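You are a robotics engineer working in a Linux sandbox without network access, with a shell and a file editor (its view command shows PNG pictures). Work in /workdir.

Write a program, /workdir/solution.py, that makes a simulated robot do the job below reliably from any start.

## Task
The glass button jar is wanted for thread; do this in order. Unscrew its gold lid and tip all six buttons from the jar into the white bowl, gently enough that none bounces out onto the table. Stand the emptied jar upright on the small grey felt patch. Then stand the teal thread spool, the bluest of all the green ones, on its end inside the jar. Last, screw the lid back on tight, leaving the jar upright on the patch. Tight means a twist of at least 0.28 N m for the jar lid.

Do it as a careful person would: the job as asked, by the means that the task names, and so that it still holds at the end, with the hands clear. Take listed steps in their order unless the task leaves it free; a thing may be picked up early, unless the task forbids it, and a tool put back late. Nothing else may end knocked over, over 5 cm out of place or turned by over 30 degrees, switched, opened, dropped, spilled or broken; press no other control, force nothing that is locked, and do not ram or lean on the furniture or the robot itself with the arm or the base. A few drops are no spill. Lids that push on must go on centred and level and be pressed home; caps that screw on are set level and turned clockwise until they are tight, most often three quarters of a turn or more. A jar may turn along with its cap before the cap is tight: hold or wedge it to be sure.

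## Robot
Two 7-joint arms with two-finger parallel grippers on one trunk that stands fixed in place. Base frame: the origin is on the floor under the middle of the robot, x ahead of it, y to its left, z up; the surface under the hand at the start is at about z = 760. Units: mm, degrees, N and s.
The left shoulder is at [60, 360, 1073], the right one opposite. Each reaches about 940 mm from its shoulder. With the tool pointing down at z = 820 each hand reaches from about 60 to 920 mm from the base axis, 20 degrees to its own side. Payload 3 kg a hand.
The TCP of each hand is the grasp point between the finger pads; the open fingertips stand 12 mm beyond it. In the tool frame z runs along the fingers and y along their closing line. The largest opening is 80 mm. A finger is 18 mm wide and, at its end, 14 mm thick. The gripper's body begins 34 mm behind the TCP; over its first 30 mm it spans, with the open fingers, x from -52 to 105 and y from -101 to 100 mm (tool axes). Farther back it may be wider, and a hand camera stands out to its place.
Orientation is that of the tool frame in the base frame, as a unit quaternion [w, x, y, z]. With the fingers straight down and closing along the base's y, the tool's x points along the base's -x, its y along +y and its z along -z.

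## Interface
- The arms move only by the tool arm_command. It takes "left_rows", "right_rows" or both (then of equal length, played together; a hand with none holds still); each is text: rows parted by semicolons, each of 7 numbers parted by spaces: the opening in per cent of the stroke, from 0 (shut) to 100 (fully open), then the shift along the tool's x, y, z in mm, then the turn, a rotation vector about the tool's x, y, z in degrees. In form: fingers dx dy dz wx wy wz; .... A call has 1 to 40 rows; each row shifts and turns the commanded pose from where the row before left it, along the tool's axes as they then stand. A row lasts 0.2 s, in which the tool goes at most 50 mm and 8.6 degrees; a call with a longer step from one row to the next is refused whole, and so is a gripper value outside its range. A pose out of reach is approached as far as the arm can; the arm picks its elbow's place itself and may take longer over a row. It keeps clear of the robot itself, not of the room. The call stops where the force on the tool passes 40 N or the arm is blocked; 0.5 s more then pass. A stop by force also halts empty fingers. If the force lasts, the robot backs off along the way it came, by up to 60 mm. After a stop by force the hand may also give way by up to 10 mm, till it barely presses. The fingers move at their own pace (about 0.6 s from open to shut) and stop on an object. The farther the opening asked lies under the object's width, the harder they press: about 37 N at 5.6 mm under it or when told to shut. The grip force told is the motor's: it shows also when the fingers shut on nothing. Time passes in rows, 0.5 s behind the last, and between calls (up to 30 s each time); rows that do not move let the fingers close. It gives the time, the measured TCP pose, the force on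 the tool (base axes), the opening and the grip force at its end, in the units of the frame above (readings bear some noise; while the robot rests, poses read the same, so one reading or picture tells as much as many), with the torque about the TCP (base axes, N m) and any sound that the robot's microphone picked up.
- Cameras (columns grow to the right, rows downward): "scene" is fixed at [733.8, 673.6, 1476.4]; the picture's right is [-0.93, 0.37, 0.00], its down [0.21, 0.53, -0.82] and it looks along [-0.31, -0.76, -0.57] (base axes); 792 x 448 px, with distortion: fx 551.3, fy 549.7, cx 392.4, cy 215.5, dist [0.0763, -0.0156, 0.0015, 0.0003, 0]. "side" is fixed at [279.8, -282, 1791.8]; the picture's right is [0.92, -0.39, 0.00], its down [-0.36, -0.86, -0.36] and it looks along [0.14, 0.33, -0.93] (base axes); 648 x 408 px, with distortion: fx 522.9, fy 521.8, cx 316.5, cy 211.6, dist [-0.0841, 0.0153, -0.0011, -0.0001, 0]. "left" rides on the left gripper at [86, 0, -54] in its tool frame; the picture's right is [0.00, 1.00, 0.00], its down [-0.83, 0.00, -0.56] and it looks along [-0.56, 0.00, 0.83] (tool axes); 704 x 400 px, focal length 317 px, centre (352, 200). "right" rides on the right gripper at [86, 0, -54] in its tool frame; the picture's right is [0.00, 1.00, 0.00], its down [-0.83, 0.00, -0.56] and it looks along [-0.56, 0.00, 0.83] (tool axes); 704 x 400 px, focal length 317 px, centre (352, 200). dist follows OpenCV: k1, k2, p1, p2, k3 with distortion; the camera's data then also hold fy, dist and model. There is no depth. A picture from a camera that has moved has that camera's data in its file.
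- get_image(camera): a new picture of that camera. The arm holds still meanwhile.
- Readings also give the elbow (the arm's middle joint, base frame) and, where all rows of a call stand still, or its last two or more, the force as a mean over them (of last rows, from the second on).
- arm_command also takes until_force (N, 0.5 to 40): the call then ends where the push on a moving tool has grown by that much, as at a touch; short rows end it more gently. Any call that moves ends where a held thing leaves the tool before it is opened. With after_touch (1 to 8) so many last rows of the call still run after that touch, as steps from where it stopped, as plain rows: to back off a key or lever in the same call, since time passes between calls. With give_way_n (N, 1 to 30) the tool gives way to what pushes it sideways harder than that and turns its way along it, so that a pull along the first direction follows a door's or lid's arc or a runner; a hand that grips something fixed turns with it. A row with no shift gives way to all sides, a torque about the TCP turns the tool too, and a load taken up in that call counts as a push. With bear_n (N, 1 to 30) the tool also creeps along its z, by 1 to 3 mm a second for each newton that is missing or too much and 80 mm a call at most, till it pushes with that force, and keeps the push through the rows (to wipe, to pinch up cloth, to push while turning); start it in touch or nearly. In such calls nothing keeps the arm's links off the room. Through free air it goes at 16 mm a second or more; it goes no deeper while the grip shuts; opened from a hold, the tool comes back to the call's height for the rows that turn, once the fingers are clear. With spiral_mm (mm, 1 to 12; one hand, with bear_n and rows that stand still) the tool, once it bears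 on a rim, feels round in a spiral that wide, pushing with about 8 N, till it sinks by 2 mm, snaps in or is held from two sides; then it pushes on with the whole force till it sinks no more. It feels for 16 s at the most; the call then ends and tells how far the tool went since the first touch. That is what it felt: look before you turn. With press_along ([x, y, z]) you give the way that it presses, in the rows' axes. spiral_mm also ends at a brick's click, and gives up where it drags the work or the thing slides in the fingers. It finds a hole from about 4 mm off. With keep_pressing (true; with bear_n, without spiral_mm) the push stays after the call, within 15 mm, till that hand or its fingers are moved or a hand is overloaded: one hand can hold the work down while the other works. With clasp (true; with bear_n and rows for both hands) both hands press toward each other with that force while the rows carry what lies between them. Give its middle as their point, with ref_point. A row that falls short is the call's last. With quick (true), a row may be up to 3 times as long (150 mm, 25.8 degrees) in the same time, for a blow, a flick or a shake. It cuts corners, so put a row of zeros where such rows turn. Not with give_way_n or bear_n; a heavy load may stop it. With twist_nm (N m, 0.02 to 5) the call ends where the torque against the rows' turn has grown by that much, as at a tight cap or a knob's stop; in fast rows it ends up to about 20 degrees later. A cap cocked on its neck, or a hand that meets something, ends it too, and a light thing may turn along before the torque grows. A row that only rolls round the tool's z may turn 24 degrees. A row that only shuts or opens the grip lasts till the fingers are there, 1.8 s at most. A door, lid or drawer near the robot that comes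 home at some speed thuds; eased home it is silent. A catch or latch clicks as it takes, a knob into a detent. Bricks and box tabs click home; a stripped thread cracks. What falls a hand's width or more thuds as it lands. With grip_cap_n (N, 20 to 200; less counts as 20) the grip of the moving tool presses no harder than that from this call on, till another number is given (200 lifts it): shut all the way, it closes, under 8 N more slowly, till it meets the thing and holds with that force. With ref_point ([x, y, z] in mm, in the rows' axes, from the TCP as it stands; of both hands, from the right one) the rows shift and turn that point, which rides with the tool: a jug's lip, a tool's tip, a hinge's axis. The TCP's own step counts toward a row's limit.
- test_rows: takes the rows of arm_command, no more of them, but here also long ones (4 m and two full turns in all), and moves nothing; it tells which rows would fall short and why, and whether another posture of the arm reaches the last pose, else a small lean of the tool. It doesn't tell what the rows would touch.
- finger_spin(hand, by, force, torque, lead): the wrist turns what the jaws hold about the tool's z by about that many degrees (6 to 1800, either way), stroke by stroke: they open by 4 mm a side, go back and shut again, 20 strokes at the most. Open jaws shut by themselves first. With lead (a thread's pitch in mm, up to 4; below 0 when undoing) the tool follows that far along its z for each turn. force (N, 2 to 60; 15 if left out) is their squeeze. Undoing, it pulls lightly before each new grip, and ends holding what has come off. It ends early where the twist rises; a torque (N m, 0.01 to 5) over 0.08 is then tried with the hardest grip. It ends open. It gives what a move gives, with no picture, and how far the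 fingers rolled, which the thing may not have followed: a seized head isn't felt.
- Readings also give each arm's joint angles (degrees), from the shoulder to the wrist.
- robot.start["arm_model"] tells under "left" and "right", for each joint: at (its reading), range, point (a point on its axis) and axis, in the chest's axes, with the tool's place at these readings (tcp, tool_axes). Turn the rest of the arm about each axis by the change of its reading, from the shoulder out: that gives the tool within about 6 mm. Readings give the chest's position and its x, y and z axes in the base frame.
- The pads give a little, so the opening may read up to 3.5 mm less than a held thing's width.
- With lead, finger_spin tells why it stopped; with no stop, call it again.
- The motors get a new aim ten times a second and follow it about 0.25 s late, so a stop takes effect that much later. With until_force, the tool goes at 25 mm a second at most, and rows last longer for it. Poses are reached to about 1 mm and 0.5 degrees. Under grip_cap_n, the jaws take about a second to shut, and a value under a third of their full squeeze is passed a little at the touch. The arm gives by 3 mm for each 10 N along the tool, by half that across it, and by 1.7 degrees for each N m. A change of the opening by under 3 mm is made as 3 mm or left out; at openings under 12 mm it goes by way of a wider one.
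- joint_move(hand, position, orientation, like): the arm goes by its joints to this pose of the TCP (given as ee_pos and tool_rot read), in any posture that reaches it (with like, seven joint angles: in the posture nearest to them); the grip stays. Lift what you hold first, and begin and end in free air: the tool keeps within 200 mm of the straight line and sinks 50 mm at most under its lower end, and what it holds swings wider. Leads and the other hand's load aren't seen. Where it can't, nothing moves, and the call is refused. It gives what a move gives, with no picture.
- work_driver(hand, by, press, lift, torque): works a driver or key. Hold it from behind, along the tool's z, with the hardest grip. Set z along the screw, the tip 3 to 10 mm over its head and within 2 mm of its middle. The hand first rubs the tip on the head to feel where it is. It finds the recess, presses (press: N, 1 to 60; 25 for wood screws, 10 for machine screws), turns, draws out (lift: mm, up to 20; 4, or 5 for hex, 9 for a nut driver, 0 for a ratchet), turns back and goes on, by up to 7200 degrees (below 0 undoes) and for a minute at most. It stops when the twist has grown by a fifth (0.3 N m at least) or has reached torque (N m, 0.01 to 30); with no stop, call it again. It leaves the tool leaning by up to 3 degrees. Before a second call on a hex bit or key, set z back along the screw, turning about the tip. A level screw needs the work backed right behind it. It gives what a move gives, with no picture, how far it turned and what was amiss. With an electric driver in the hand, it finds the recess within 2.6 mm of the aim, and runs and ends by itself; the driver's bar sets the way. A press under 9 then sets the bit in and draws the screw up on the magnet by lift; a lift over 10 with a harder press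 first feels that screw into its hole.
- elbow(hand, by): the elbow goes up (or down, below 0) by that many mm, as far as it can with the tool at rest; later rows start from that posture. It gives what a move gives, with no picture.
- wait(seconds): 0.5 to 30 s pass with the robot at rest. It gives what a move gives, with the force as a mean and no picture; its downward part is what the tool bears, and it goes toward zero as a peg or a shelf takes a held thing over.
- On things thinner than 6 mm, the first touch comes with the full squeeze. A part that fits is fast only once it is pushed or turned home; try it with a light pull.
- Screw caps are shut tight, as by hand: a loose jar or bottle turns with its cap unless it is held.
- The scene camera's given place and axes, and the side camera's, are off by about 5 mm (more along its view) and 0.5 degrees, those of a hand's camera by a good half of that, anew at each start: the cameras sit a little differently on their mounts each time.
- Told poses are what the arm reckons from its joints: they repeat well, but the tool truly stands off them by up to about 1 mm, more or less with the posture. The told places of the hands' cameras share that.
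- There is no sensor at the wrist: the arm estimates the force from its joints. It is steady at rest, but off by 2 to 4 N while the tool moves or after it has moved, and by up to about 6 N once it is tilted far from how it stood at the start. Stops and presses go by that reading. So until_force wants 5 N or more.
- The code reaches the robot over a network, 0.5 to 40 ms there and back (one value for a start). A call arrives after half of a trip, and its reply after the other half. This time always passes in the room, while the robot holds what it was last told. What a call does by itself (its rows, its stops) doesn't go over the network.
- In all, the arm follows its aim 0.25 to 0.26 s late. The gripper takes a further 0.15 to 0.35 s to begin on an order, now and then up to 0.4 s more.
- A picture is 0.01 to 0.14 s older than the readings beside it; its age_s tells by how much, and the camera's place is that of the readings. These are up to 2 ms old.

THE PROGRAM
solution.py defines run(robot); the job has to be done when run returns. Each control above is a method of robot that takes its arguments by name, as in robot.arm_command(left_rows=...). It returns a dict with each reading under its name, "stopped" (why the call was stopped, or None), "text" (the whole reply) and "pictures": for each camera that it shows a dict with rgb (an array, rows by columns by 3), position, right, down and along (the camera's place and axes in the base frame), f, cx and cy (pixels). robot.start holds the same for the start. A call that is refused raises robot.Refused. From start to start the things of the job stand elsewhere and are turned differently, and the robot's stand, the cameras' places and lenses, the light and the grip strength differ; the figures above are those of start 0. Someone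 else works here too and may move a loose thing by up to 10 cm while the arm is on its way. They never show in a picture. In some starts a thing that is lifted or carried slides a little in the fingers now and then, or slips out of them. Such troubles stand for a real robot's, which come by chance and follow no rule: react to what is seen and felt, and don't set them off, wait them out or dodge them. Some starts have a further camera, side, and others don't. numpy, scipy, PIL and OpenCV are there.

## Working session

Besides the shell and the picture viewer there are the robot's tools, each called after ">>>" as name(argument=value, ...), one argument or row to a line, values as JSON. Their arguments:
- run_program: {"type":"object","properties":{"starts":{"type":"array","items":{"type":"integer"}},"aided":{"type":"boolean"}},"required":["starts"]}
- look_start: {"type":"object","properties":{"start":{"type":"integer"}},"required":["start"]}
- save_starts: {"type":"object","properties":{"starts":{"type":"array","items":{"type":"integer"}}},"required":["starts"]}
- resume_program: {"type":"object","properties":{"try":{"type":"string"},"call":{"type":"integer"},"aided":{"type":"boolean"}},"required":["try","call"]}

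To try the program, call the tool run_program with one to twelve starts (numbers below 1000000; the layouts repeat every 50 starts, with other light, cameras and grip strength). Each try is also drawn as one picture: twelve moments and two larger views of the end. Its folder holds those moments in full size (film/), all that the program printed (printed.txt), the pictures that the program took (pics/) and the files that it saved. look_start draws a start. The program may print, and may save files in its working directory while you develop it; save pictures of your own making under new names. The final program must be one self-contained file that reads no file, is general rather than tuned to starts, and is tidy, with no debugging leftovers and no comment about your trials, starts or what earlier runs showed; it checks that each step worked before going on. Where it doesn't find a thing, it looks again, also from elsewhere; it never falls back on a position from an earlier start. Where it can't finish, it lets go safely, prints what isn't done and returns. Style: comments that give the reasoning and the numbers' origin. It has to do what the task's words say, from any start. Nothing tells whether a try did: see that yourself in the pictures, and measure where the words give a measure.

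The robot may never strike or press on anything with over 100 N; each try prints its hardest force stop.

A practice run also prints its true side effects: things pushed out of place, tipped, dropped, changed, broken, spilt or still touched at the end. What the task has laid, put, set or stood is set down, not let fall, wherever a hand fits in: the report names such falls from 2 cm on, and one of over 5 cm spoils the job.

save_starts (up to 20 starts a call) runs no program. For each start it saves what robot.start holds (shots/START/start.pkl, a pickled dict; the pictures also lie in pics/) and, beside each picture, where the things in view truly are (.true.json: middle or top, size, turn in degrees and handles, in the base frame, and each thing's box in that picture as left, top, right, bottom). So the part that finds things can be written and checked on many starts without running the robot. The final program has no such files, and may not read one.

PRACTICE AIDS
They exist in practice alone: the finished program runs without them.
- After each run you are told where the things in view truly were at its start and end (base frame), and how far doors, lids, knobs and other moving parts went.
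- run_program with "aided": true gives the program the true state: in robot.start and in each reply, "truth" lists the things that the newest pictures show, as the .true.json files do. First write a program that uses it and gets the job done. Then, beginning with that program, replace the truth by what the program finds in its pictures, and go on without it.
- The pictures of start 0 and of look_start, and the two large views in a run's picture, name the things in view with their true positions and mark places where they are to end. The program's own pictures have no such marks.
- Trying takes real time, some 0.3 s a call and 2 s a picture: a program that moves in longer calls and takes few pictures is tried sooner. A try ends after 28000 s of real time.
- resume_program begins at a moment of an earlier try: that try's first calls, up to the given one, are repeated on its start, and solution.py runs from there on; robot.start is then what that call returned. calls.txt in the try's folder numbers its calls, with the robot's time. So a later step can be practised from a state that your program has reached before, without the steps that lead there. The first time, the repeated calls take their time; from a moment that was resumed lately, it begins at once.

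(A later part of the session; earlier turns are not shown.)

```bash
cd /workdir; sed -n 305,560p src/f_job.py
```

```text
        """Shut the fingers on a thing at the pose T, and from now on plan with it in the hand."""
        hand.fingers(0)
        if not hand.holds(width):
            raise Trouble(f"the {name} is not in the fingers")
        hand.held = np.linalg.inv(hand.pose) @ T
        hand.held[1, 3] = 0   # the fingers have centred it between them
        hand.load, hand.width, hand.cargo = carried(hand.held, balls), width, name
        self.world.things.pop(name, None)

    def descend(self, hand, T, spare=1.0):
        """Feel down onto a hold. Something in the way ends that well short of it."""
        if hand.feel(T, step=4) and np.linalg.norm(hand.pose[:3, 3] - T[:3, 3]) > spare:
            raise Trouble(f"the {hand.side} hand met something")
        if np.linalg.norm(hand.pose[:3, 3] - T[:3, 3]) < 4 and spare <= 1:
            hand.go(T)

    def set_down(self, hand, T, above=15):
        """Lower what the hand holds until it rests, at about the tool pose T, and let go."""
        hand.go(moved(T, above * Z), step=above)
        if not hand.feel(moved(T, -15 * Z), step=1.5, force=5):
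            raise Trouble(f"the {hand.cargo} found nothing to stand on")
        where = hand.pose @ hand.held
        {"jar": self.set_jar, "lid": self.set_lid}.get(hand.cargo, lambda p: self.set_spool(where))(where[:3, 3])
        hand.fingers(min(80, hand.width + 25))

    def level_paths(self, hand, goals):
        """Ways to each goal that keep the load upright: up, over and round, down. Low ones first."""
        here, paths = hand.pose, []
        for goal in goals:
            spin = (heading_of(goal[:3, 1]) - heading_of(here[:3, 1]) + 180) % 360 - 180
            for lift in (0, 45, 95):
                z = max(here[2, 3], goal[2, 3]) + lift
                start, end = (pose(at_height(T[:3, 3], z), T[:3, :3]) for T in (here, goal))
                for angle in (spin, spin - 360 * np.sign(spin)) if abs(spin) > 120 else (spin,):
                    middle = pose((start[:3, 3] + end[:3, 3]) / 2, turn(Z, angle / 2) @ here[:3, :3])
                    paths.append((goal, lift, [start, middle, end, goal]))
        return paths

    def carry_jar(self, hand, places):
        """Carry the jar upright and low to the handiest of these places, and stand it there."""
        R = hand.pose[:3, :3]
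        stands = [upright(hand.held, turn(Z, a) @ R, p) for p in places for a in range(-180, 180, 15)]
        paths = self.level_paths(hand, [moved(T, 22 * Z) for T in stands])
        ranked = hand.rank([path + [moved(goal, -15 * Z)] for goal, _, path in paths], from_here=True)
        for _, i, _ in sorted(ranked, key=lambda r: r[0] + paths[r[1]][1] / 60)[:12]:
            goal, _, path = paths[i]
            if hand.can_follow(path + [moved(goal, -22 * Z)]):
                place = (goal @ hand.held)[:3, 3] - 22 * Z
                hand.go(*path, step=18, twist=5)
                if hand is self.holder:
                    self.see_jar_in_hand()
                self.set_down(hand, upright(hand.held, goal[:3, :3], place))
                return True
        return False

    # ---- the jar

    def holds(self, jar, strokes):
        """Ways to hold the jar from the side, best first, that leave room for one of the strokes.

        Close to the left shoulder that arm is too folded to close the jar; the hands then change
        parts. A cost over 11 means joints within a few degrees of their limits.
        """
        headings, holds = range(-180, 180, 10), []
        for holder in (self.right, self.left) if strokes is CLOSING else (self.holder,):
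            worker = holder.other
            parked = worker.rank([[worker.rest_pose]], skip=("jar",))
            for cost, i, way in holder.rank([side_approach(jar, h) for h in headings], skip=("jar",),
                                            other_q=parked[0][2][0] if parked else None)[:14]:
                work = worker.rank([lid_work(jar + LID_TOP * Z, headings[i], *ends) for ends in strokes],
                                   bias=(0, 2.5, 4.5), skip=("jar",), other_q=way[-1], paired=True)
                holds += [Hold(cost + more, holder, headings[i], way, strokes[k]) for more, k, _ in work[:1]]
                if not strokes:
                    holds.append(Hold(cost, holder, headings[i], way, None))
            if any(hold.cost < 7 for hold in holds):
                break
        return sorted((hold for hold in holds if hold.cost < 11 or not strokes), key=lambda hold: hold.cost)

    def plan_hold(self, strokes):
        """Look at the jar and give the ways to hold it.

        If there are none, or the lid has twice given trouble in this place, it is moved first.
        """
        self.rest(self.holder)
        self.see_jar()
        holds = self.holds(self.jar, strokes)
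        if not holds or sum(apart(p, self.jar) < 30 for p, kind in self.tried if strokes and kind is strokes) > 1:
            self.shift_jar(self.workplaces(self.jar, strokes))
            self.see_jar()
            holds = self.holds(self.jar, strokes)
        if not holds:
            raise Trouble("the jar cannot be held")
        self.tried.append((self.jar, strokes))
        self.worker, self.holder = holds[0].holder.other, holds[0].holder
        return [hold for hold in holds if hold.holder is self.holder]

    def hold_jar(self, holds):
        """Take the standing jar from the side."""
        holder = self.holder
        holder.fingers(80)
        for hold in holds[:4]:
            path = side_approach(self.jar, hold.heading)
            if holder.try_travel(hold.postures[0], path[0]) and holder.can_follow(path[1:]):
                break
        else:
            raise Trouble("the jar cannot be held")
        # The open fingers have 8 mm to spare on each side, so look once more at each stage.
        for back in (75, 40, 0):
            T = self.jar_in(holder.shoot(), self.jar, 60)
            if T is None or apart(T[:3, 3], self.jar) > 30:
                raise Trouble("the jar is no longer where it was")
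            self.set_jar(T[:3, 3])
            if back:
                holder.go(side_hold(self.jar, hold.heading, back), step=15)
        self.hold = hold
        self.descend(holder, side_hold(self.jar, hold.heading))
        self.take(holder, "jar", pose(self.jar), JAR_BALLS, 2 * JAR_R)
        self.jar = at_height((holder.pose @ holder.held)[:3, 3], self.jar[2])

    def release_jar(self):
        """Open the holder and draw it back the way it came, or upward if the arm has no room for that."""
        holder = self.holder
        if holder.cargo and self.hold:
            self.set_jar(self.jar)
        holder.fingers(80)
        self.hold = None
        back = unit(at_height(-holder.pose[:3, 2], 0))
        paths = [[moved(holder.pose, d * back + 3 * Z), moved(holder.pose, d * back + up * Z)]
                 for d, up in ((75, 60), (45, 80), (5, 90))]
        first, last = next(filter(holder.can_follow, paths), paths[-1])
        # A stretched arm swerves by 15 mm if it sets off briskly, and would brush the jar.
        shift = (first - holder.pose)[:3, 3]
        holder.go(*(moved(holder.pose, s * s * shift) for s in np.linspace(0, 1, 30)[1:]), last, step=15)

    def see_jar_in_hand(self):
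        """A carried jar may have slid or swung in the fingers; the ring on its neck shows that."""
        holder = self.holder
        shot = holder.shoot()
        T, share = fit_outline([(shot, goldness(shot))], RING_SHAPE - RING_H * Z,
                               holder.pose @ holder.held @ pose(RING_H * Z), ANY_WAY, 10, ridge=True)
        if not holder.holds(2 * JAR_R):
            raise Trouble("the jar slipped")
        if share > 0.5:
            holder.held = np.linalg.inv(holder.pose) @ T @ pose(-RING_H * Z)
            holder.load = carried(holder.held, JAR_BALLS)
        return shot

    def workplaces(self, near, strokes=()):
        """Free places where both hands can work on the jar, the easy ones near the given one first."""
        jar = self.world.things.pop("jar", None)
        between = at_height(self.left.arm.shoulder + self.right.arm.shoulder, TABLE) / 2 + 330 * X
        spots = [p for p in self.free_spots((at_height(near, TABLE) + between) / 2, JAR_R + 40, 10) if apart(p, near) > 50]
        costs = [(hold.cost + apart(p, near) / 100, p) for p in spots for hold in self.holds(p, strokes)[:1]]
        if jar:
            self.world.things["jar"] = jar
        return [p for _, p in sorted(costs, key=lambda c: c[0])[:3]]

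    def shift_jar(self, places):
        """Move the jar with the worker, by its lid or neck, where the holder cannot do it."""
        worker = self.worker
        top = self.jar + (LID_TOP if self.capped else JAR_H + 0.5) * Z
        holds = [top_hold(top, h, lean) for h in range(-180, 180, 30) for lean in (25, 10)]
        worker.fingers(80)
        T = holds[worker.reach([[moved(T, 80 * Z), T] for T in holds], skip=("jar",))]
        was, seen = self.jar, self.jar_in(worker.shoot(), self.jar, 60)
        if seen is None or apart(seen[:3, 3], was) > 15:
            raise Trouble("the jar is no longer where it was")
        self.set_jar(seen[:3, 3])
        T = moved(T, self.jar - was)
        worker.go(moved(T, 30 * Z))
        self.descend(worker, T)
        self.take(worker, "jar", pose(self.jar), JAR_BALLS, 2 * LID_R if self.capped else 48)
        if places and apart(places[0], self.jar) < 45:   # so short a way needs only to clear the felt's edge
            worker.shift(7 * Z, step=3)
            self.set_down(worker, upright(worker.held, worker.pose[:3, :3], places[0]), 5)
        else:
            worker.shift(22 * Z, step=8)
            if not self.carry_jar(worker, places):
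                raise Trouble("the jar cannot be carried there")
        worker.shift(70 * Z)

    # ---- step 1: the lid comes off

    def lid_hand_over(self, hold):
        """Bring the worker over the jar, at the angle where its strokes begin."""
        path = lid_work(self.jar + LID_TOP * Z, hold.heading, *hold.ends)
        self.worker.reach([path], skip=("jar",), other_q=hold.postures[-1], paired=True)
        if not self.worker.can_follow(path[1:]):
            raise Trouble("the arm has no room to turn the lid here")

    def grip_lid(self, top):
        """Shut the worker's fingers on the lid of the held jar, and give its top's place as they feel it.

        Off centre, the two arms bend toward each other by just as much as they miss.
        """
        hands = (self.worker, self.holder)
        before = [hand.read("ee_pos") for hand in hands]
        self.take(self.worker, "lid", pose(top), LID_BALLS, 2 * LID_R)
        own, other = (hand.read("ee_pos") - p for hand, p in zip(hands, before))
        closing = unit(at_height(self.worker.pose[:3, 1], 0))
        return top + closing * np.clip((own - other) @ closing, -4, 4)

    def open_jar(self):
        worker, holder = self.worker, self.holder
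        holds = self.plan_hold(OPENING)
        if not self.capped:   # the lid came off in an earlier attempt
            return self.see_lid()
        self.rest(worker)
        self.hold_jar(holds)
        heading, (start, end), holding = self.hold.heading, self.hold.ends, holder.aim
        worker.fingers(80)
        self.lid_hand_over(self.hold)
        seen = self.jar_in(worker.shoot(), self.jar, 20)
        if seen is None or not self.capped:
            raise Trouble("the lid was lost from sight")
        top = (at_height(seen[:3, 3], self.jar[2]) + self.jar) / 2 + LID_TOP * Z   # both cameras count alike
        first = stroke(top, heading, start, end)[0]
        worker.go(moved(first, 30 * Z))
        self.descend(worker, first, 3)
        rise = PITCH * (end - start) / 360
        for turned in range(end - start, 900, end - start):
            top = self.grip_lid(top)
            poses = stroke(top, heading, start, end, rise)
            if worker.follow(poses[1:], twist=5):
                raise Trouble("the lid would not turn")
            # The thread is a little over three quarters of a turn long: from there on, try a light pull.
            top = top + rise * (turned < 360) * Z
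            if turned > 340:
                if not worker.feel(moved(poses[-1], 14 * Z), step=1.5, force=7):
                    break
                worker.follow(poses[-1:], step=2)
                holder.follow([holding])   # the stop has left it where the pull took it
            worker.fingers(70)
            worker.go(*stroke(top, heading, end, start), twist=8)
        else:
            raise Trouble("the lid does not come off")
        self.capped, self.lid = False, top
        worker.go(moved(worker.pose, 20 * Z), moved(worker.pose, 30 * Z + 45 * toward(heading)), step=15)
        self.put_aside(worker, self.lid_spots())

    def lid_spots(self):
        """Free places for the lid, the handy ones first.

        It should not lie in the way of the hand that will hold the jar on the felt, and the other
        hand should reach it with ease.
        """
        felt = self.felt[:3, 3]
        spots = self.free_spots((felt + self.worker.pose[:3, 3]) / 2, 72, 20)
        for hold in self.holds(felt, CLOSING)[:1]:
            corridor = np.linspace(felt, felt - 260 * toward(hold.heading), 10)
            picks = [[top_hold(p + LID_H * Z, h)] for p in spots for h in range(0, 360, 60)]
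            easy = {i // 6 for cost, i, _ in hold.holder.other.rank(picks, other_q=hold.holder.arm.postures(hold.holder.rest_pose)[0]) if cost < 6}
            order = sorted(range(len(spots)), key=lambda i: (i not in easy, apart(corridor, spots[i]).min() < 150))
            spots = [spots[i] for i in order]
        return spots
```

```bash
cd /workdir; sed -n 560,780p src/f_job.py
```

```text
    def put_aside(self, hand, spots):
        """Lay the lid or the spool on one of these spots, the first ones by preference."""
        R, held = hand.pose[:3, :3], hand.held
        if hand.cargo == "lid":
            level, height = swing(R @ held[:3, 2], Z) @ R, LID_H
        else:   # the spool lies stable on its side, so it is put down that way
            R = min((tool(0, lean) for lean in range(-60, 61, 5)), key=lambda R: abs(R[2] @ held[:3, 2]))
            level, height = swing(R @ held[:3, 2], unit(at_height(R @ held[:3, 2], 0))) @ R, SPOOL_R + 0.5
        goals = [spun(pose(p + height * Z - level @ held[:3, 3], level), p, a)
                 for p in spots for a in range(0, 360, 30)]
        paths = [[moved(T, 45 * Z), moved(T, 6 * Z)] for T in goals]
        bias = np.arange(len(paths)) // 12 * 0.3
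        if hand.cargo == "spool":   # it is to lie so that its end is easy to take next
            ends = hand.rank([[spool_hold(*(T @ held)[:3, [3, 2]].T)] for T in goals], load=NO_LOAD)
            costs = {i: cost for cost, i, _ in ends}
            bias += [costs.get(i, 30) for i in range(len(goals))]
        self.set_down(hand, goals[hand.reach(paths, bias=bias)])
        hand.shift(80 * Z)

    # ---- step 2: the buttons go into the bowl

    def pour(self):
        holder = self.holder
        if holder.cargo != "jar":
            self.see_bowl()
            holds = self.plan_hold(())
            self.rest(self.worker)
            self.hold_jar(holds)
        self.rest(self.worker)
        self.hold = None
        holder.shift(22 * Z, step=8)
        self.see_jar_in_hand()
        doubt = True
        for _ in range(4):
            way, carry = self.plan_pour()
            holder.go(*carry, step=18, twist=5)
            if self.tip(way, doubt):
                return
            was = self.bowl
            self.see_bowl()
            self.rest(self.worker)
            doubt = apart(self.bowl, was) > 10   # if it is where it was, the holder just can't see it
        raise Trouble("the bowl does not stay in its place")

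    def tip(self, way, doubt):
        """Tip the jar out and right it again. Tells whether that was done.

        Up to 100 degrees the buttons stay in, and the holder's camera checks the bowl past the jar.
        """
        holder = self.holder
        for stage in (0, 6, 10):
            shot = self.see_jar_in_hand()
            holder.hide_load(shot)
            bowl, _ = find_bowl(shot, self.bowl, 15, least=0.3)
            if bowl is not None:
                self.set_bowl(bowl[:3, 3])
            poses = pouring(self.bowl, *way, holder.held)
            if bowl is None and doubt:
                holder.go(*poses[stage::-1], step=20, twist=7)
                return False
            holder.go(*poses[stage + 1:{0: 7, 6: 11, 10: 12}[stage]], step=15, twist=5)
        holder.go(*poses[12:], step=5, twist=1.5)
        holder.go(poses[-2], poses[-1], poses[-2], poses[-1], twist=5)   # a little rocking frees a jam in the neck
        holder.go(*poses[::-1], step=20, twist=7)
        self.see_jar_in_hand()
        return True

    def plan_pour(self):
        """The handiest direction and roll for tipping, and the way to where the tipping begins."""
        holder = self.holder
        ways = [(h, roll) for h in range(-180, 180, 20) for roll in (-75, -50, -25, 0, 25, 50, 75)]
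        tips = [pouring(self.bowl, *way, holder.held) for way in ways]
        paths = [(way, lift, path + tip[1:]) for way, tip in zip(ways, tips)
                 for _, lift, path in self.level_paths(holder, tip[:1])]
        ranked = holder.rank([path for _, _, path in paths], from_here=True, skip=("bowl",))
        for _, i, postures in sorted(ranked, key=lambda r: r[0] + paths[r[1]][1] / 60):
            way, _, path = paths[i]
            # The jar must clear the bowl on its way there; only while it is tipped may it dip in.
            carry = len(densify([holder.pose, *path[:4]], 45, 12))
            clear = holder.strain(postures[None, 1:carry]) + holder.strain(postures[None, carry:], load=NO_LOAD)
            if np.isfinite(clear[0]) and holder.can_follow(path):
                return way, path[:4]
        raise Trouble("no way to pour from this hold")

    # ---- step 3: the jar stands on the felt

    def felt_places(self):
        """The felt's middle, or a place along it if only that lets both hands work there later."""
        middle, along = self.felt[:3, 3], self.felt[:3, 0]
        # The jar's base has 19 mm to spare along the felt.
        return next(([p] for p in (middle, middle + 14 * along, middle - 14 * along) if self.holds(p, CLOSING)), [middle])

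    def check_empty(self):
        """Look straight down into the jar on the felt, and tip it again if a button stayed in."""
        self.jar_to_felt()
        for _ in range(2):
            if not buttons_in(self.worker.look(self.jar + LID_TOP * Z, 150, (0,)), self.jar):
                return
            self.pour()
            self.jar_to_felt()
        print("The jar was tipped three times; what may still show in it is taken for a glint on the glass.")

    def jar_to_felt(self):
        holder = self.holder
        for _ in range(4):
            self.see_felt()
            if holder.cargo != "jar":
                self.see_jar()
                if self.on_felt(self.jar, 29):   # the radius of its foot
                    return
                self.shift_jar([self.felt[:3, 3]] if self.capped else self.felt_places())
                continue
            self.rest(self.worker)
            if not (self.carry_jar(holder, self.felt_places())
                    or self.carry_jar(holder, self.workplaces(self.felt[:3, 3]))
                    or self.carry_jar(holder, self.free_spots(holder.pose[:3, 3], JAR_R + 20))):
                raise Trouble("nowhere to stand the jar")
            self.release_jar()
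            self.rest(holder)
        raise Trouble("the jar is not on the felt")

    # ---- step 4: the spool stands in the jar

    def spool_grips(self):
        """Holds on the spool as it lies or stands: (tool pose, spool pose, fit for the jar).

        A hold fit for the jar is on the end that will be the top. The spool's z points to that end.
        """
        centre, axis = self.spool[:3, 3], self.spool[:3, 2]
        if abs(axis[2]) > 0.5:
            return [(pads_at(centre + (SPOOL_L / 2 - 3) * Z, tool(h, 40)), pose(centre), True)
                    for h in range(0, 360, 30)]
        taken, grips = obstacles_round(self.shot, self.spool) - centre, []
        for top in (axis, -axis):
            lengthwise, across = taken @ top, taken @ np.cross(Z, top)
            for at, lean in ((SPOOL_L / 2 - 1, 30), (SPOOL_L / 2 - 1, 36), (0, 0), (0, 15), (0, 30), (8, 36), (8, 42)):
                # A slanting finger covers this much; it is 14 mm thick and stands off by 3.5.
                if ((lengthwise > at - 15) & (lengthwise < at + 11 + lean / 3) & (abs(across) < 37.5)).sum() < 6:
                    grips.append((spool_hold(centre, top, at, lean), pose(centre, swing(Z, top)), at > 20))
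        return grips

    def roll_spool(self):
        """Roll the spool away from its neighbours under the shut fingertips, to make room."""
        worker, centre, axis = self.worker, self.spool[:3, 3], self.spool[:3, 2]
        taken, across = obstacles_round(self.shot, self.spool) - centre, np.cross(Z, axis)
        beside = taken[abs(taken @ axis) < SPOOL_L / 2] @ across
        gaps = [np.sort(np.append(side * beside[side * beside > 0], [90] * 4))[3] for side in (1, -1)]
        out = across if gaps[0] > gaps[1] else -across
        # The spool goes half as far as the fingertips, and 24 mm is all that their width allows.
        distance = min(24, 42 - min(gaps), abs(gaps[0] - gaps[1]) / 2)
        if distance < 3:
            raise Trouble("there is no room round the spool")
        paths = []
        for R in [tool(heading_of(top), lean) for top in (axis, -axis) for lean in (10, -10, -20, -30, -36, -42)]:
            tip = min(PAD_CORNERS @ R.T, key=lambda corner: corner[2])
            T = pose(centre + SPOOL_R * Z - distance / 2 * out - tip, R)
            paths.append([moved(T, -60 * R[:, 2]), moved(T, 5 * Z), T, moved(T, 2 * distance * out)])
        worker.fingers(0)
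        path = paths[worker.reach(paths, skip=("spool",))]
        shift = self.spool_shift()
        worker.go(moved(path[1], shift), step=15)
        if not worker.feel(moved(path[2], shift - 6 * Z), step=1, force=5):
            raise Trouble("the fingertips missed the spool")
        # 1.8 mm into the arm's give are about 6 N: enough for the pads to drive it.
        press = moved(worker.pose, -1.8 * Z)
        worker.follow([press, moved(press, 2 * distance * out), moved(press, 2 * distance * out + 5 * Z)], step=4)
        worker.shift(20 * Z - 45 * worker.pose[:3, 2])
        self.set_spool(moved(self.spool, distance * out))

    def spool_shift(self):
        """A last look from the hand's present pose: how far the spool is from where it was taken to be."""
        shot = self.worker.shoot()
        T, share = fit_outline([(shot, tealness(shot, self.divide))], SPOOL_SHAPE, self.spool, ON_TABLE, 8)
        if share < 0.4 or apart(T[:3, 3], self.spool[:3, 3]) > 8:
            raise Trouble("the spool is no longer where it was")
        shift = T[:3, 3] - self.spool[:3, 3]
        self.set_spool(T)
        return shift

    def pick_spool(self):
        """Pick the spool up, and tell whether the hold is fit for the jar."""
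        worker = self.worker
        for _ in range(4):
            self.see_spool()
            grips = self.spool_grips()
            paths = [[moved(T, -55 * T[:3, 2]), T] for T, _, _ in grips]
            if worker.rank(paths, skip=("spool",)):
                break
            self.roll_spool()
        worker.fingers(42)
        T, spool, fit = grips[worker.reach(paths, skip=("spool",), bias=[10 * (not g[2]) for g in grips])]
        shift = self.spool_shift()
        worker.go(moved(T, shift - 35 * T[:3, 2]))
        self.descend(worker, moved(T, shift), 6)
        self.take(worker, "spool", moved(spool, shift), SPOOL_BALLS, 2 * SPOOL_R)
        worker.go(moved(worker.pose, 12 * Z), moved(worker.pose, 25 * Z - 45 * worker.pose[:3, 2]), step=12)
        self.see_spool_in_hand(worker.shoot())
        return fit

    def see_spool_in_hand(self, *shots):
        worker = self.worker
        # In the hand's shadow it looks less blue by up to 0.15.
        T, share = fit_outline([(shot, tealness(shot, self.divide - 0.15)) for shot in shots], SPOOL_SHAPE,
                               worker.pose @ worker.held, (4, 4, 4, 6, 6, 6), 8)
        if share < 0.3 or not worker.holds(2 * SPOOL_R):
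            raise Trouble("the spool slipped")
        worker.held = np.linalg.inv(worker.pose) @ T
        worker.load = carried(worker.held, SPOOL_BALLS)

    def over_mouth(self, R, clearance):
        """Tool pose with the held spool upright over the jar, its lower end so far above the rim."""
        return upright(self.worker.held, R, self.jar + (JAR_H + clearance + STUB + SPOOL_L / 2) * Z)

    def into_mouth(self, R):
        """The same, lowered until the pads are just above the rim: they don't fit through it."""
        T = self.over_mouth(R, 0)
        lowest = (PAD_CORNERS @ T[:3, :3].T + T[:3, 3])[:, 2].min()
        return moved(T, (self.jar[2] + JAR_H + 1.5 - lowest) * Z)

    def line_up(self, R):
```

```bash
cd /workdir; cat src/e_see.py
```

```text
# ---------------------------------------------------------------- finding things

def ramp(value, zero, one):
    return ((value - zero) / (one - zero)).clip(0, 1)


def goldness(shot):
    """The gold measures 0.4 to 0.8 in yellow, the jar's cream label and the floor under 0.25."""
    _, yellow, green = shot.tones(0.8)
    return ramp(yellow, 0.15, 0.45) * ramp(green, -0.42, -0.28) * ramp(green, 0.2, 0.08)


def greens(shot, sigma):
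    """How surely a pixel is green thread, and how blue that green is (0 none, 1 cyan)."""
    r, g, b = blur(shot.rgb, sigma).transpose(2, 0, 1)
    green = ramp(np.log((g + 8) / (r + 8)), 0.15, 0.5) * (g > 0.95 * b)
    return green, (b - r) / np.maximum(g - r, 6)


def tealness(shot, divide):
    """How surely a pixel is green thread with a blueness over divide."""
    return greens(shot, 0.8)[0] * ramp(greens(shot, 1.5)[1], divide - 0.1, divide + 0.05)


def circle(radius, z=0.0):
    a = np.linspace(0, 2 * np.pi, 60, endpoint=False)
    return np.column_stack([radius * np.cos(a), radius * np.sin(a), np.full(60, z)])


# Points whose hull is each thing's outline, in its own frame. The lid's origin is the middle of its
# top, the jar's that of its base, the spool's its centre with z along the core.
LID_SHAPE = np.vstack([circle(LID_R), circle(LID_R, -LID_H)])
CAPPED_SHAPE = np.vstack([circle(LID_R), circle(LID_R - 0.5, RING_H - LID_TOP)])
RING_SHAPE = circle(RING_R, RING_H)
JAR_SHAPE = np.vstack([circle(JAR_R + 1), circle(JAR_R + 1, 70), circle(LID_R + 1, LID_TOP + 1)])
SPOOL_SHAPE = np.vstack([circle(SPOOL_R - 0.4 - inset, end * (SPOOL_L / 2 - 1.5 + inset))
                         for end in (-1, 1) for inset in (0, 1.5)])
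FELT_SHAPE = np.array([(a * FELT_SIZE[0] / 2, b * FELT_SIZE[1] / 2, 0) for a in (-1, 1) for b in (-1, 1)])


def outline(shot, points):
    """Sides of the convex outline of points in the picture: starts, vectors, outward normals."""
    uv = shot.project(points)
    corners = uv[cv2.convexHull(uv.astype(np.float32), returnPoints=False)[:, 0]]
    sides = np.roll(corners, -1, 0) - corners
    return corners, sides, unit(sides[:, ::-1] * (1, -1))


def fit_outline(views, shape, T, slack, search, ridge=False):
    """Move a shape from the pose T until its outline lies on the edge of a score image.

    views are (shot, score) pairs, with the score high inside the thing, or along a thin ridge.
    slack is how far each of the shifts along, and turns about, the base axes may be expected to go.
    search is how many mm off the outline may be. Gives the pose and the share of the visible
    outline that was found.
    """
    def placed(x):
        x = x * slack
        return pose(T[:3, 3] + x[:3], turn(x[3:], 1) @ T[:3, :3])

    def offsets(x):
        points = shape @ placed(x)[:3, :3].T + placed(x)[:3, 3]
        parts = []
        for (shot, _), edge in zip(views, edges):
            corners, _, normals = outline(shot, points)
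            parts.append((edge @ normals.T - (corners * normals).sum(1)).max(1))
        return np.concatenate(parts)

    def misfit(x):
        # Edges far off the outline belong to something else and count less and less. Neighbouring
        # edge points err together, so all of them count as about a dozen good to a pixel.
        d = offsets(x) / spread
        return np.append(0.3 * spread * np.sign(d) * np.sqrt(np.log1p(d * d)), x)

    slack, x = np.array(slack, float), np.zeros(6)
    for width in (search, search, search / 2, search / 4, 0):
        edges, tried = [], 0
        for shot, score in views:
            corners, sides, normals = outline(shot, shape @ placed(x)[:3, :3].T + placed(x)[:3, 3])
            ends = np.cumsum(np.linalg.norm(sides, axis=1))
            along = (np.arange(150) + 0.5) * ends[-1] / 150
            i = np.searchsorted(ends, along)
            spots = corners[i] + sides[i] - unit(sides[i]) * (ends[i] - along)[:, None]
            per_mm = shot.focal[0] / max((placed(x)[:3, :3] @ shape.mean(0) + placed(x)[:3, 3] - shot.place)
                                         @ shot.frame[:3, 2], 30)
            reach = 4 + width * per_mm
            t = np.arange(-reach, reach + 0.1, 0.25)
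            profiles = sample(score, spots[:, None] + t[:, None] * normals[i][:, None])
            if ridge:   # matched to the ring's 3 mm wire
                response = ndimage.gaussian_filter1d(profiles, 4 * max(per_mm, 1), axis=1)
            else:       # a full step comes out near 1
                response = -16 * ndimage.gaussian_filter1d(profiles, 4, axis=1, order=1)
            best = (response * np.exp(-0.5 * (t / reach) ** 2)).argmax(1)
            edge = spots + t[best, None] * normals[i]
            shown = sample(shot.shown, np.stack([spots, edge])).min(0) > 0.99
            found = shown & (response[np.arange(150), best] > 0.15) & (abs(t[best]) < reach - 0.5)
            edges.append(edge[found])
            tried += shown.sum()
        if sum(map(len, edges)) < 20:
            return T, 0.0
        spread = max(1.0, reach / 5)
        x = least_squares(misfit, x, diff_step=None, max_nfev=15).x
    return placed(x), (abs(offsets(x)) < max(1.5, 0.7 * per_mm)).sum() / max(tried, 50)


def correlate(image, kernel):
    return cv2.filter2D(image.astype(np.float32), -1, kernel.astype(np.float32), borderType=cv2.BORDER_CONSTANT)


def stencil(reach, scale):
    steps = scale * np.arange(-int(reach / scale), int(reach / scale) + 1)
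    return np.meshgrid(steps, steps, indexing="ij")


def mean_under(values, valid, kernel, least=0.6):
    """Mean of the valid values under a kernel; where less than least of it is seen, it fades."""
    return correlate(values * valid, kernel) / np.maximum(correlate(valid, kernel), least * kernel.sum())


def peak(score, points):
    i = np.unravel_index(score.argmax(), score.shape)
    return points[i], score[i]


ON_TABLE = (5, 5, 0.01, 0.01, 0.01, 0.01)   # slack of a thing that stands at a known height
ANY_HEIGHT = (5, 5, 10, 0.01, 0.01, 0.01)
ANY_WAY = (5, 5, 5, 8, 8, 8)


def find_lid(shot, z, near, reach, shape=LID_SHAPE, slack=ON_TABLE):
    """Pose of a gold lid whose top is at about the level z, or None."""
    gold = goldness(shot)
    values, valid, points = shot.plan(gold, z, near, reach + 40, 2.0)
    radius = np.hypot(*stencil(40, 2.0))
    score = mean_under(values, valid, radius < LID_R - 2) - mean_under(values, valid, abs(radius - LID_R - 8) < 4)
    for _ in range(3):
        centre, match = peak(score, points)
        if match < 0.35:
            break
        T, share = fit_outline([(shot, gold)], shape, pose(centre), slack, 10)
        if share > 0.6:
            return T
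        score[apart(points, centre) < 40] = 0
    return None


def open_side_up(shot, top):
    """Whether a slanting view looks into the lid. Over its flat top the yellow varies by 0.2 at the
    most, and across the hollow with its deep gold wall by 0.55 or more."""
    values, valid, points = shot.plan(shot.tones(1.0)[1], top[2], top, LID_R, 1.0)
    return np.ptp(np.percentile(values[valid & (apart(points, top) < LID_R - 5)], (5, 95))) > 0.37


def find_ring(shot, base, near, reach, slack=ON_TABLE):
    """Pose of the open jar, standing at the level base, from the gold ring on its neck; or None."""
    gold = goldness(shot)
    values, valid, points = shot.plan(gold, base + RING_H, near, reach + 40, 1.5)
    off = np.hypot(*stencil(36, 1.5)) - RING_R
    wire, within, without = (mean_under(values, valid, abs(off - d) < 2) for d in (0, -7, 7))
    centre, match = peak(wire - np.maximum(within, without), points)
    T, share = fit_outline([(shot, gold)], RING_SHAPE, pose(at_height(centre, base)), slack, 6, ridge=True)
    return T if match > 0.1 and share > 0.55 else None


def slopes(shot, z, near, reach, scale):
    """Plan view of the sharp edges (gradient per mm), of brightness and of colourfulness.

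    Shadows have soft borders, and taking out the blurred gradient drops them.
    """
    light, yellow, green = shot.tones(0.7)
    values, valid, points = shot.plan(np.dstack([light, np.hypot(yellow, green)]), z, near, reach, scale)
    light, colour = values.transpose(2, 0, 1)
    dx, dy = np.gradient(blur(light, 0.8) - blur(light, 3), scale)
    return dx, dy, light, blur(colour, 2), ndimage.binary_erosion(valid, iterations=2), points


def find_bowl(shot, near, reach, least=0.7):
    """Pose of the bowl's foot, or None, and its match.

    White on white, it shows by its rim, of which the share least has to be in view.
    """
    dx, dy, light, colour, valid, points = slopes(shot, TABLE + BOWL_H, near, reach + 70, 1.5)
    if not valid.any():
        return None, 0.0
    weight = valid * (dx * dx + dy * dy) / (dx * dx + dy * dy + 0.003 ** 2)
    x, y = stencil(66, 1.5)
    radius = np.hypot(x, y)
    rim = abs(radius - BOWL_R + 1) < 2.5
    # Even multiples of the angle let dark-to-light and light-to-dark edges count alike, and three
    # of them make the match sharp in direction: a rim scores over 0.44, other things up to 0.3.
    score = sum(correlate(weight * wave(k * np.arctan2(dy, dx)), rim * wave(k * np.arctan2(y, x)))
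                for k in (2, 4, 6) for wave in (np.cos, np.sin)) / 3
    score /= np.maximum(correlate(valid, rim), least * rim.sum())
    white = (colour < 0.15) & (light > np.percentile(light[valid], 75) - 0.9)
    score *= ramp(mean_under(white, valid, abs(radius - 50) < 8, 0.8 * least), 0.3, 0.7)
    centre, match = peak(score * (points[..., 0] > GRID_ORIGIN[0] + 60) * (apart(points, near) < reach + 10), points)
    # With so little room to stray in, a close search can trust a weaker match.
    return pose(at_height(centre, TABLE)) if match > (0.36 if reach > 30 else 0.25) else None, match


def find_felt(shot, near, reach, jar=None, was=None):
    """Pose of the felt's top, or None, and its match.

    It is a dark, plain and colourless rectangle. Most of its border has to be in view, unless the
    jar is close enough to hide it. One corner alone fits two ways; its last pose, was, then decides.
    """
    dx, dy, light, colour, valid, points = slopes(shot, TABLE + FELT_H, near, reach + 70, 2.0)
    least = 0.7 if jar is None else np.interp(apart(points, jar), (40, 130, 180), (0.3, 0.4, 0.7))
    size = np.sqrt(dx * dx + dy * dy + 0.015 ** 2)
    dx, dy = dx / size * valid, dy / size * valid
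    grey = (colour < 0.2) * (size < 0.03)
    x, y = stencil(68, 2.0)
    best = (0, near, 0)
    for heading in range(0, 180, 4):
        u, v = toward(heading)[:2], toward(heading + 90)[:2]
        a, b = x * u[0] + y * u[1], x * v[0] + y * v[1]
        over_a, over_b = abs(a) - FELT_SIZE[0] / 2, abs(b) - FELT_SIZE[1] / 2
        border = abs(np.maximum(over_a, over_b)) < 2
        normal = np.where((over_a > over_b)[..., None], np.sign(a)[..., None] * u, np.sign(b)[..., None] * v)
        score = ((correlate(dx, border * normal[..., 0]) + correlate(dy, border * normal[..., 1]))
                 / np.maximum(correlate(valid, border), least * border.sum()))
        inside = abs(np.maximum(over_a, over_b) + 9) < 4
        centre, match = peak(score * mean_under(grey, valid, inside, least - 0.25), points)
        match *= 0.88 if was is not None and abs(toward(heading) @ was[:3, 0]) < 0.7 else 1
        best = max(best, (match, centre, heading), key=lambda b: b[0])
    match, centre, heading = best
    return pose(centre, turn(Z, heading)) if match > (0.55 if reach > 150 else 0.5) else None, match


def buttons_in(shot, jar):
    """Whether anything shows on the floor of the jar, seen from straight above.

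    Even a button on its edge has 25 square mm that stand out from their surroundings by 0.3 in log
    brightness; the felt under the bare glass stays below 0.2.
    """
    values, _, points = shot.plan(np.log(blur(shot.rgb, 1.2) + 8), jar[2] + JAR_FLOOR + 2, jar, 30, 1.0)
    floor = (apart(points, jar) < 27).astype(np.float32)
    around = blur(values * floor[..., None], 5) / np.maximum(blur(floor, 5), 1e-3)[..., None]
    return (floor * abs(values - around).max(-1) > 0.25).sum() > 25


def bluest_green(shot, near, reach):
    """The bluest patch of green thread as wide as a spool: its middle, its blueness, and the next one's."""
    green, blue = greens(shot, 1.0)
    values, valid, points = shot.plan(np.dstack([green, green * blue]), TABLE + 25, near, reach + 15, 2.0)
    patch = np.hypot(*stencil(12, 2.0)) < 12
    share, blueness = (mean_under(v, valid, patch) for v in values.transpose(2, 0, 1))
    solid = mean_under(ndimage.binary_fill_holes(values[..., 0] > 0.5), valid, patch)   # the core leaves a hole
    score = blueness / np.maximum(share, 0.5) * (solid > 0.85)
    centre, best = peak(score, points)
    return centre, best, score[apart(points, centre) > SPOOL_L].max()


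def teal_among_greens(views):
    """Place of the bluest green spool, and the blueness that divides it from the other greens.

    The light's colour shifts them all, so the divide is set halfway between the bluest and the
    next, and 0.03 lower for the arm's shadow. Gives None if no spool stands out.
    """
    finds = [bluest_green(shot, middle, 650) for shot, middle in views]
    place, best, _ = max(finds, key=lambda find: find[1])
    halfway = [(first + second) / 2 for p, first, second in finds if apart(p, place) < SPOOL_L and first > second > 0]
    return (place, np.median(halfway) - 0.03) if halfway and best > 0.5 else (None, 0.55)


def find_spool(shot, near, reach, divide):
    """Pose of the teal spool, lying or standing on the table, or None."""
    centre, blueness, _ = bluest_green(shot, near, reach)
    if blueness < divide:
        return None
    teal = tealness(shot, divide)
    values, _, points = shot.plan(teal, TABLE + SPOOL_R, centre, 60, 1.0)
    labels, _ = ndimage.label(ndimage.binary_opening(ndimage.binary_fill_holes(values > 0.5), iterations=4))
    patch = points[labels == max(labels[55:66, 55:66].max(), 1)]
    if len(patch) < 500:
        return None
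    middle, lengthwise = patch.mean(0), np.linalg.eigh(np.cov(patch.T))[1][:, 2]
    lying = fit_outline([(shot, teal)], SPOOL_SHAPE, pose(middle, swing(Z, lengthwise)), (5, 5, 0.01, 0.01, 0.01, 15), 6)
    middle = shot.hit(shot.project(middle), TABLE + SPOOL_L / 2 + STUB)
    standing = fit_outline([(shot, teal)], SPOOL_SHAPE, pose(middle), ON_TABLE, 6)
    T, share = max(lying, standing, key=lambda fit: fit[1])
    return T if share > 0.45 else None


def spool_lean(shot, jar):
    """How far the core is off the middle of the thread, seen from straight above; None if the jar
    holds no spool. Resting on the thread's edge, 16 degrees over, the spool shows 4 mm or more."""
    values, _, points = shot.plan(greens(shot, 0.8)[0], jar[2] + JAR_FLOOR + STUB + SPOOL_L, jar, JAR_R, 0.5)
    whole = ndimage.binary_fill_holes(values > 0.5)
    core = ndimage.binary_opening(whole & (values <= 0.5), iterations=5)
    if whole.sum() * 0.5 ** 2 < 0.6 * np.pi * SPOOL_R ** 2:
        return None
    return apart(points[core].mean(0), points[whole].mean(0)) if core.any() else SPOOL_R


def bare_table(shot):
    """Mask of the table's bare top: the largest smooth and colourless stretch of the picture."""
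    light, yellow, green = shot.tones(1.2)
    rough = np.hypot(*np.gradient(light)) > 0.022
    level = np.percentile(light[shot.shown > 0], 75)
    plain = ~rough & (np.hypot(yellow, green) < 0.16) & (light > level - 1.0) & (shot.shown > 0)
    # Specks are grain or stains; opening then cuts the leaks through faint outlines.
    labels, _ = ndimage.label(~plain, np.ones((3, 3)))
    plain |= np.bincount(labels.ravel())[labels] < 25
    labels, _ = ndimage.label(ndimage.binary_opening(plain, np.hypot(*stencil(4, 1)) < 4.5))
    sizes = np.bincount(labels.ravel())
    sizes[0] = 0
    return labels == sizes.argmax()


def stereo_points(first, second):
    """Points that stand above the table, from two shots of which second is taken further right."""
    uv = np.dstack(np.indices(first.shown.shape)[::-1]) + 0.5
    ground = first.hit(uv, TABLE)
    # Laid over each other at the table's level, the shots differ only by the parallax of height.
    there = second.project(ground)
    pair = [np.log(rgb + 8) for rgb in (first.rgb, sample(second.rgb, there))]
    pair = [(128 + 70 * (blur(p, 0.8) - np.median(p))).clip(0, 255).astype(np.uint8) for p in pair]
    matcher = cv2.StereoSGBM_create(minDisparity=-4, numDisparities=96, blockSize=7, P1=1200, P2=6000,
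                                    uniquenessRatio=15, speckleWindowSize=200, speckleRange=1)
    parallax = matcher.compute(*(np.pad(p, ((0, 0), (96, 4), (0, 0)), "edge") for p in pair))[:, 96:-4] / 16
    good = ((parallax > 0) & (first.shown > 0) & ~bare_table(first)
            & (sample(second.shown, there - np.dstack([parallax, 0 * parallax])) > 0.99))
    sight = ground[good] - first.place
    base = np.linalg.norm(second.place - first.place)
    return first.place + sight / (1 + parallax[good] * (sight @ first.frame[:3, 2]) / (first.focal[0] * base))[:, None]


def clutter_map(pairs):
    """Height of whatever stands on each cell of the map, and the cells seen to be bare."""
    points = np.vstack([stereo_points(*pair) for pair in pairs])
    bare = np.zeros(GRID_SHAPE, bool)
    for shot in (shot for pair in pairs for shot in pair):
        table = bare_table(shot).astype(np.float32)
        bare |= sample(table, shot.project(grid_points())) > 0.99
        # A point through which some camera sees bare table is a false match.
        uv = shot.project(points).astype(int).clip(0, np.array(table.shape[::-1]) - 1)
        points = points[table[uv[:, 1], uv[:, 0]] == 0]
    cells = np.rint((points[:, :2] - GRID_ORIGIN) / CELL).astype(int)
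    inside = ((cells >= 0) & (cells < GRID_SHAPE)).all(1)
    heights = np.zeros(GRID_SHAPE)
    np.maximum.at(heights, tuple(cells[inside].T), points[inside, 2] - TABLE)
    heights = ndimage.median_filter(heights, 3)
    # Bare table also shows under what juts out from a tall thing, such as a lever. The ends of such
    # thin parts are seen poorly, so all that is tall is grown by 20 mm.
    tall = heights > 200
    tall &= ndimage.binary_propagation(tall & ~bare, mask=ndimage.binary_dilation(tall, iterations=6))
    grown = ndimage.maximum_filter((heights + 20) * tall, footprint=np.hypot(*stencil(20, CELL)) <= 20)
    return np.maximum(np.maximum(heights, 15) * ~bare, grown), bare


def obstacles_round(shot, spool):
    """Places at half a spool's height, near the teal one, where there is something else."""
    green = greens(shot, 1.0)[0] > 0.5
    itself = ndimage.binary_dilation(shot.cover(SPOOL_SHAPE @ spool[:3, :3].T + spool[:3, 3]), iterations=3)
    # Contact shadows and cores border on the thread; they are not things of their own.
    other = ~bare_table(shot) & ~ndimage.binary_dilation(green, iterations=22)
    taken = ndimage.binary_opening((green & ~itself) | other, iterations=2)
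    values, valid, points = shot.plan(taken.astype(np.float32), spool[2, 3], spool[:3, 3], 90, 1.5)
    return points[(values > 0.5) & valid]


def camera_correction(sightings):
    """The camera's true place in its told frame, from (told frame, pose) sightings of the lid.

    The lid stands still at a known height, so all that differs between the sightings is the
    camera's doing. The priors are the 3 mm and 0.3 degrees that the cameras are said to be off.
    Also gives the worst misfit in mm.
    """
    seen = [(told, np.linalg.inv(told) @ T[:, 3]) for told, T in sightings]

    def misfit(x):
        correction = pose(x[:3], turn(x[3:6], 1))
        tops = np.array([(told @ correction @ local)[:3] for told, local in seen])
        return np.concatenate([(tops - at_height(x[6:], TABLE + LID_TOP)).ravel() / 0.5, x[:3] / 3, x[3:6] / 0.3])

    fit = least_squares(misfit, np.append(np.zeros(6), sightings[0][1][:2, 3]))
    return pose(fit.x[:3], turn(fit.x[3:6], 1)), 0.5 * abs(fit.fun[:-6]).max()
```

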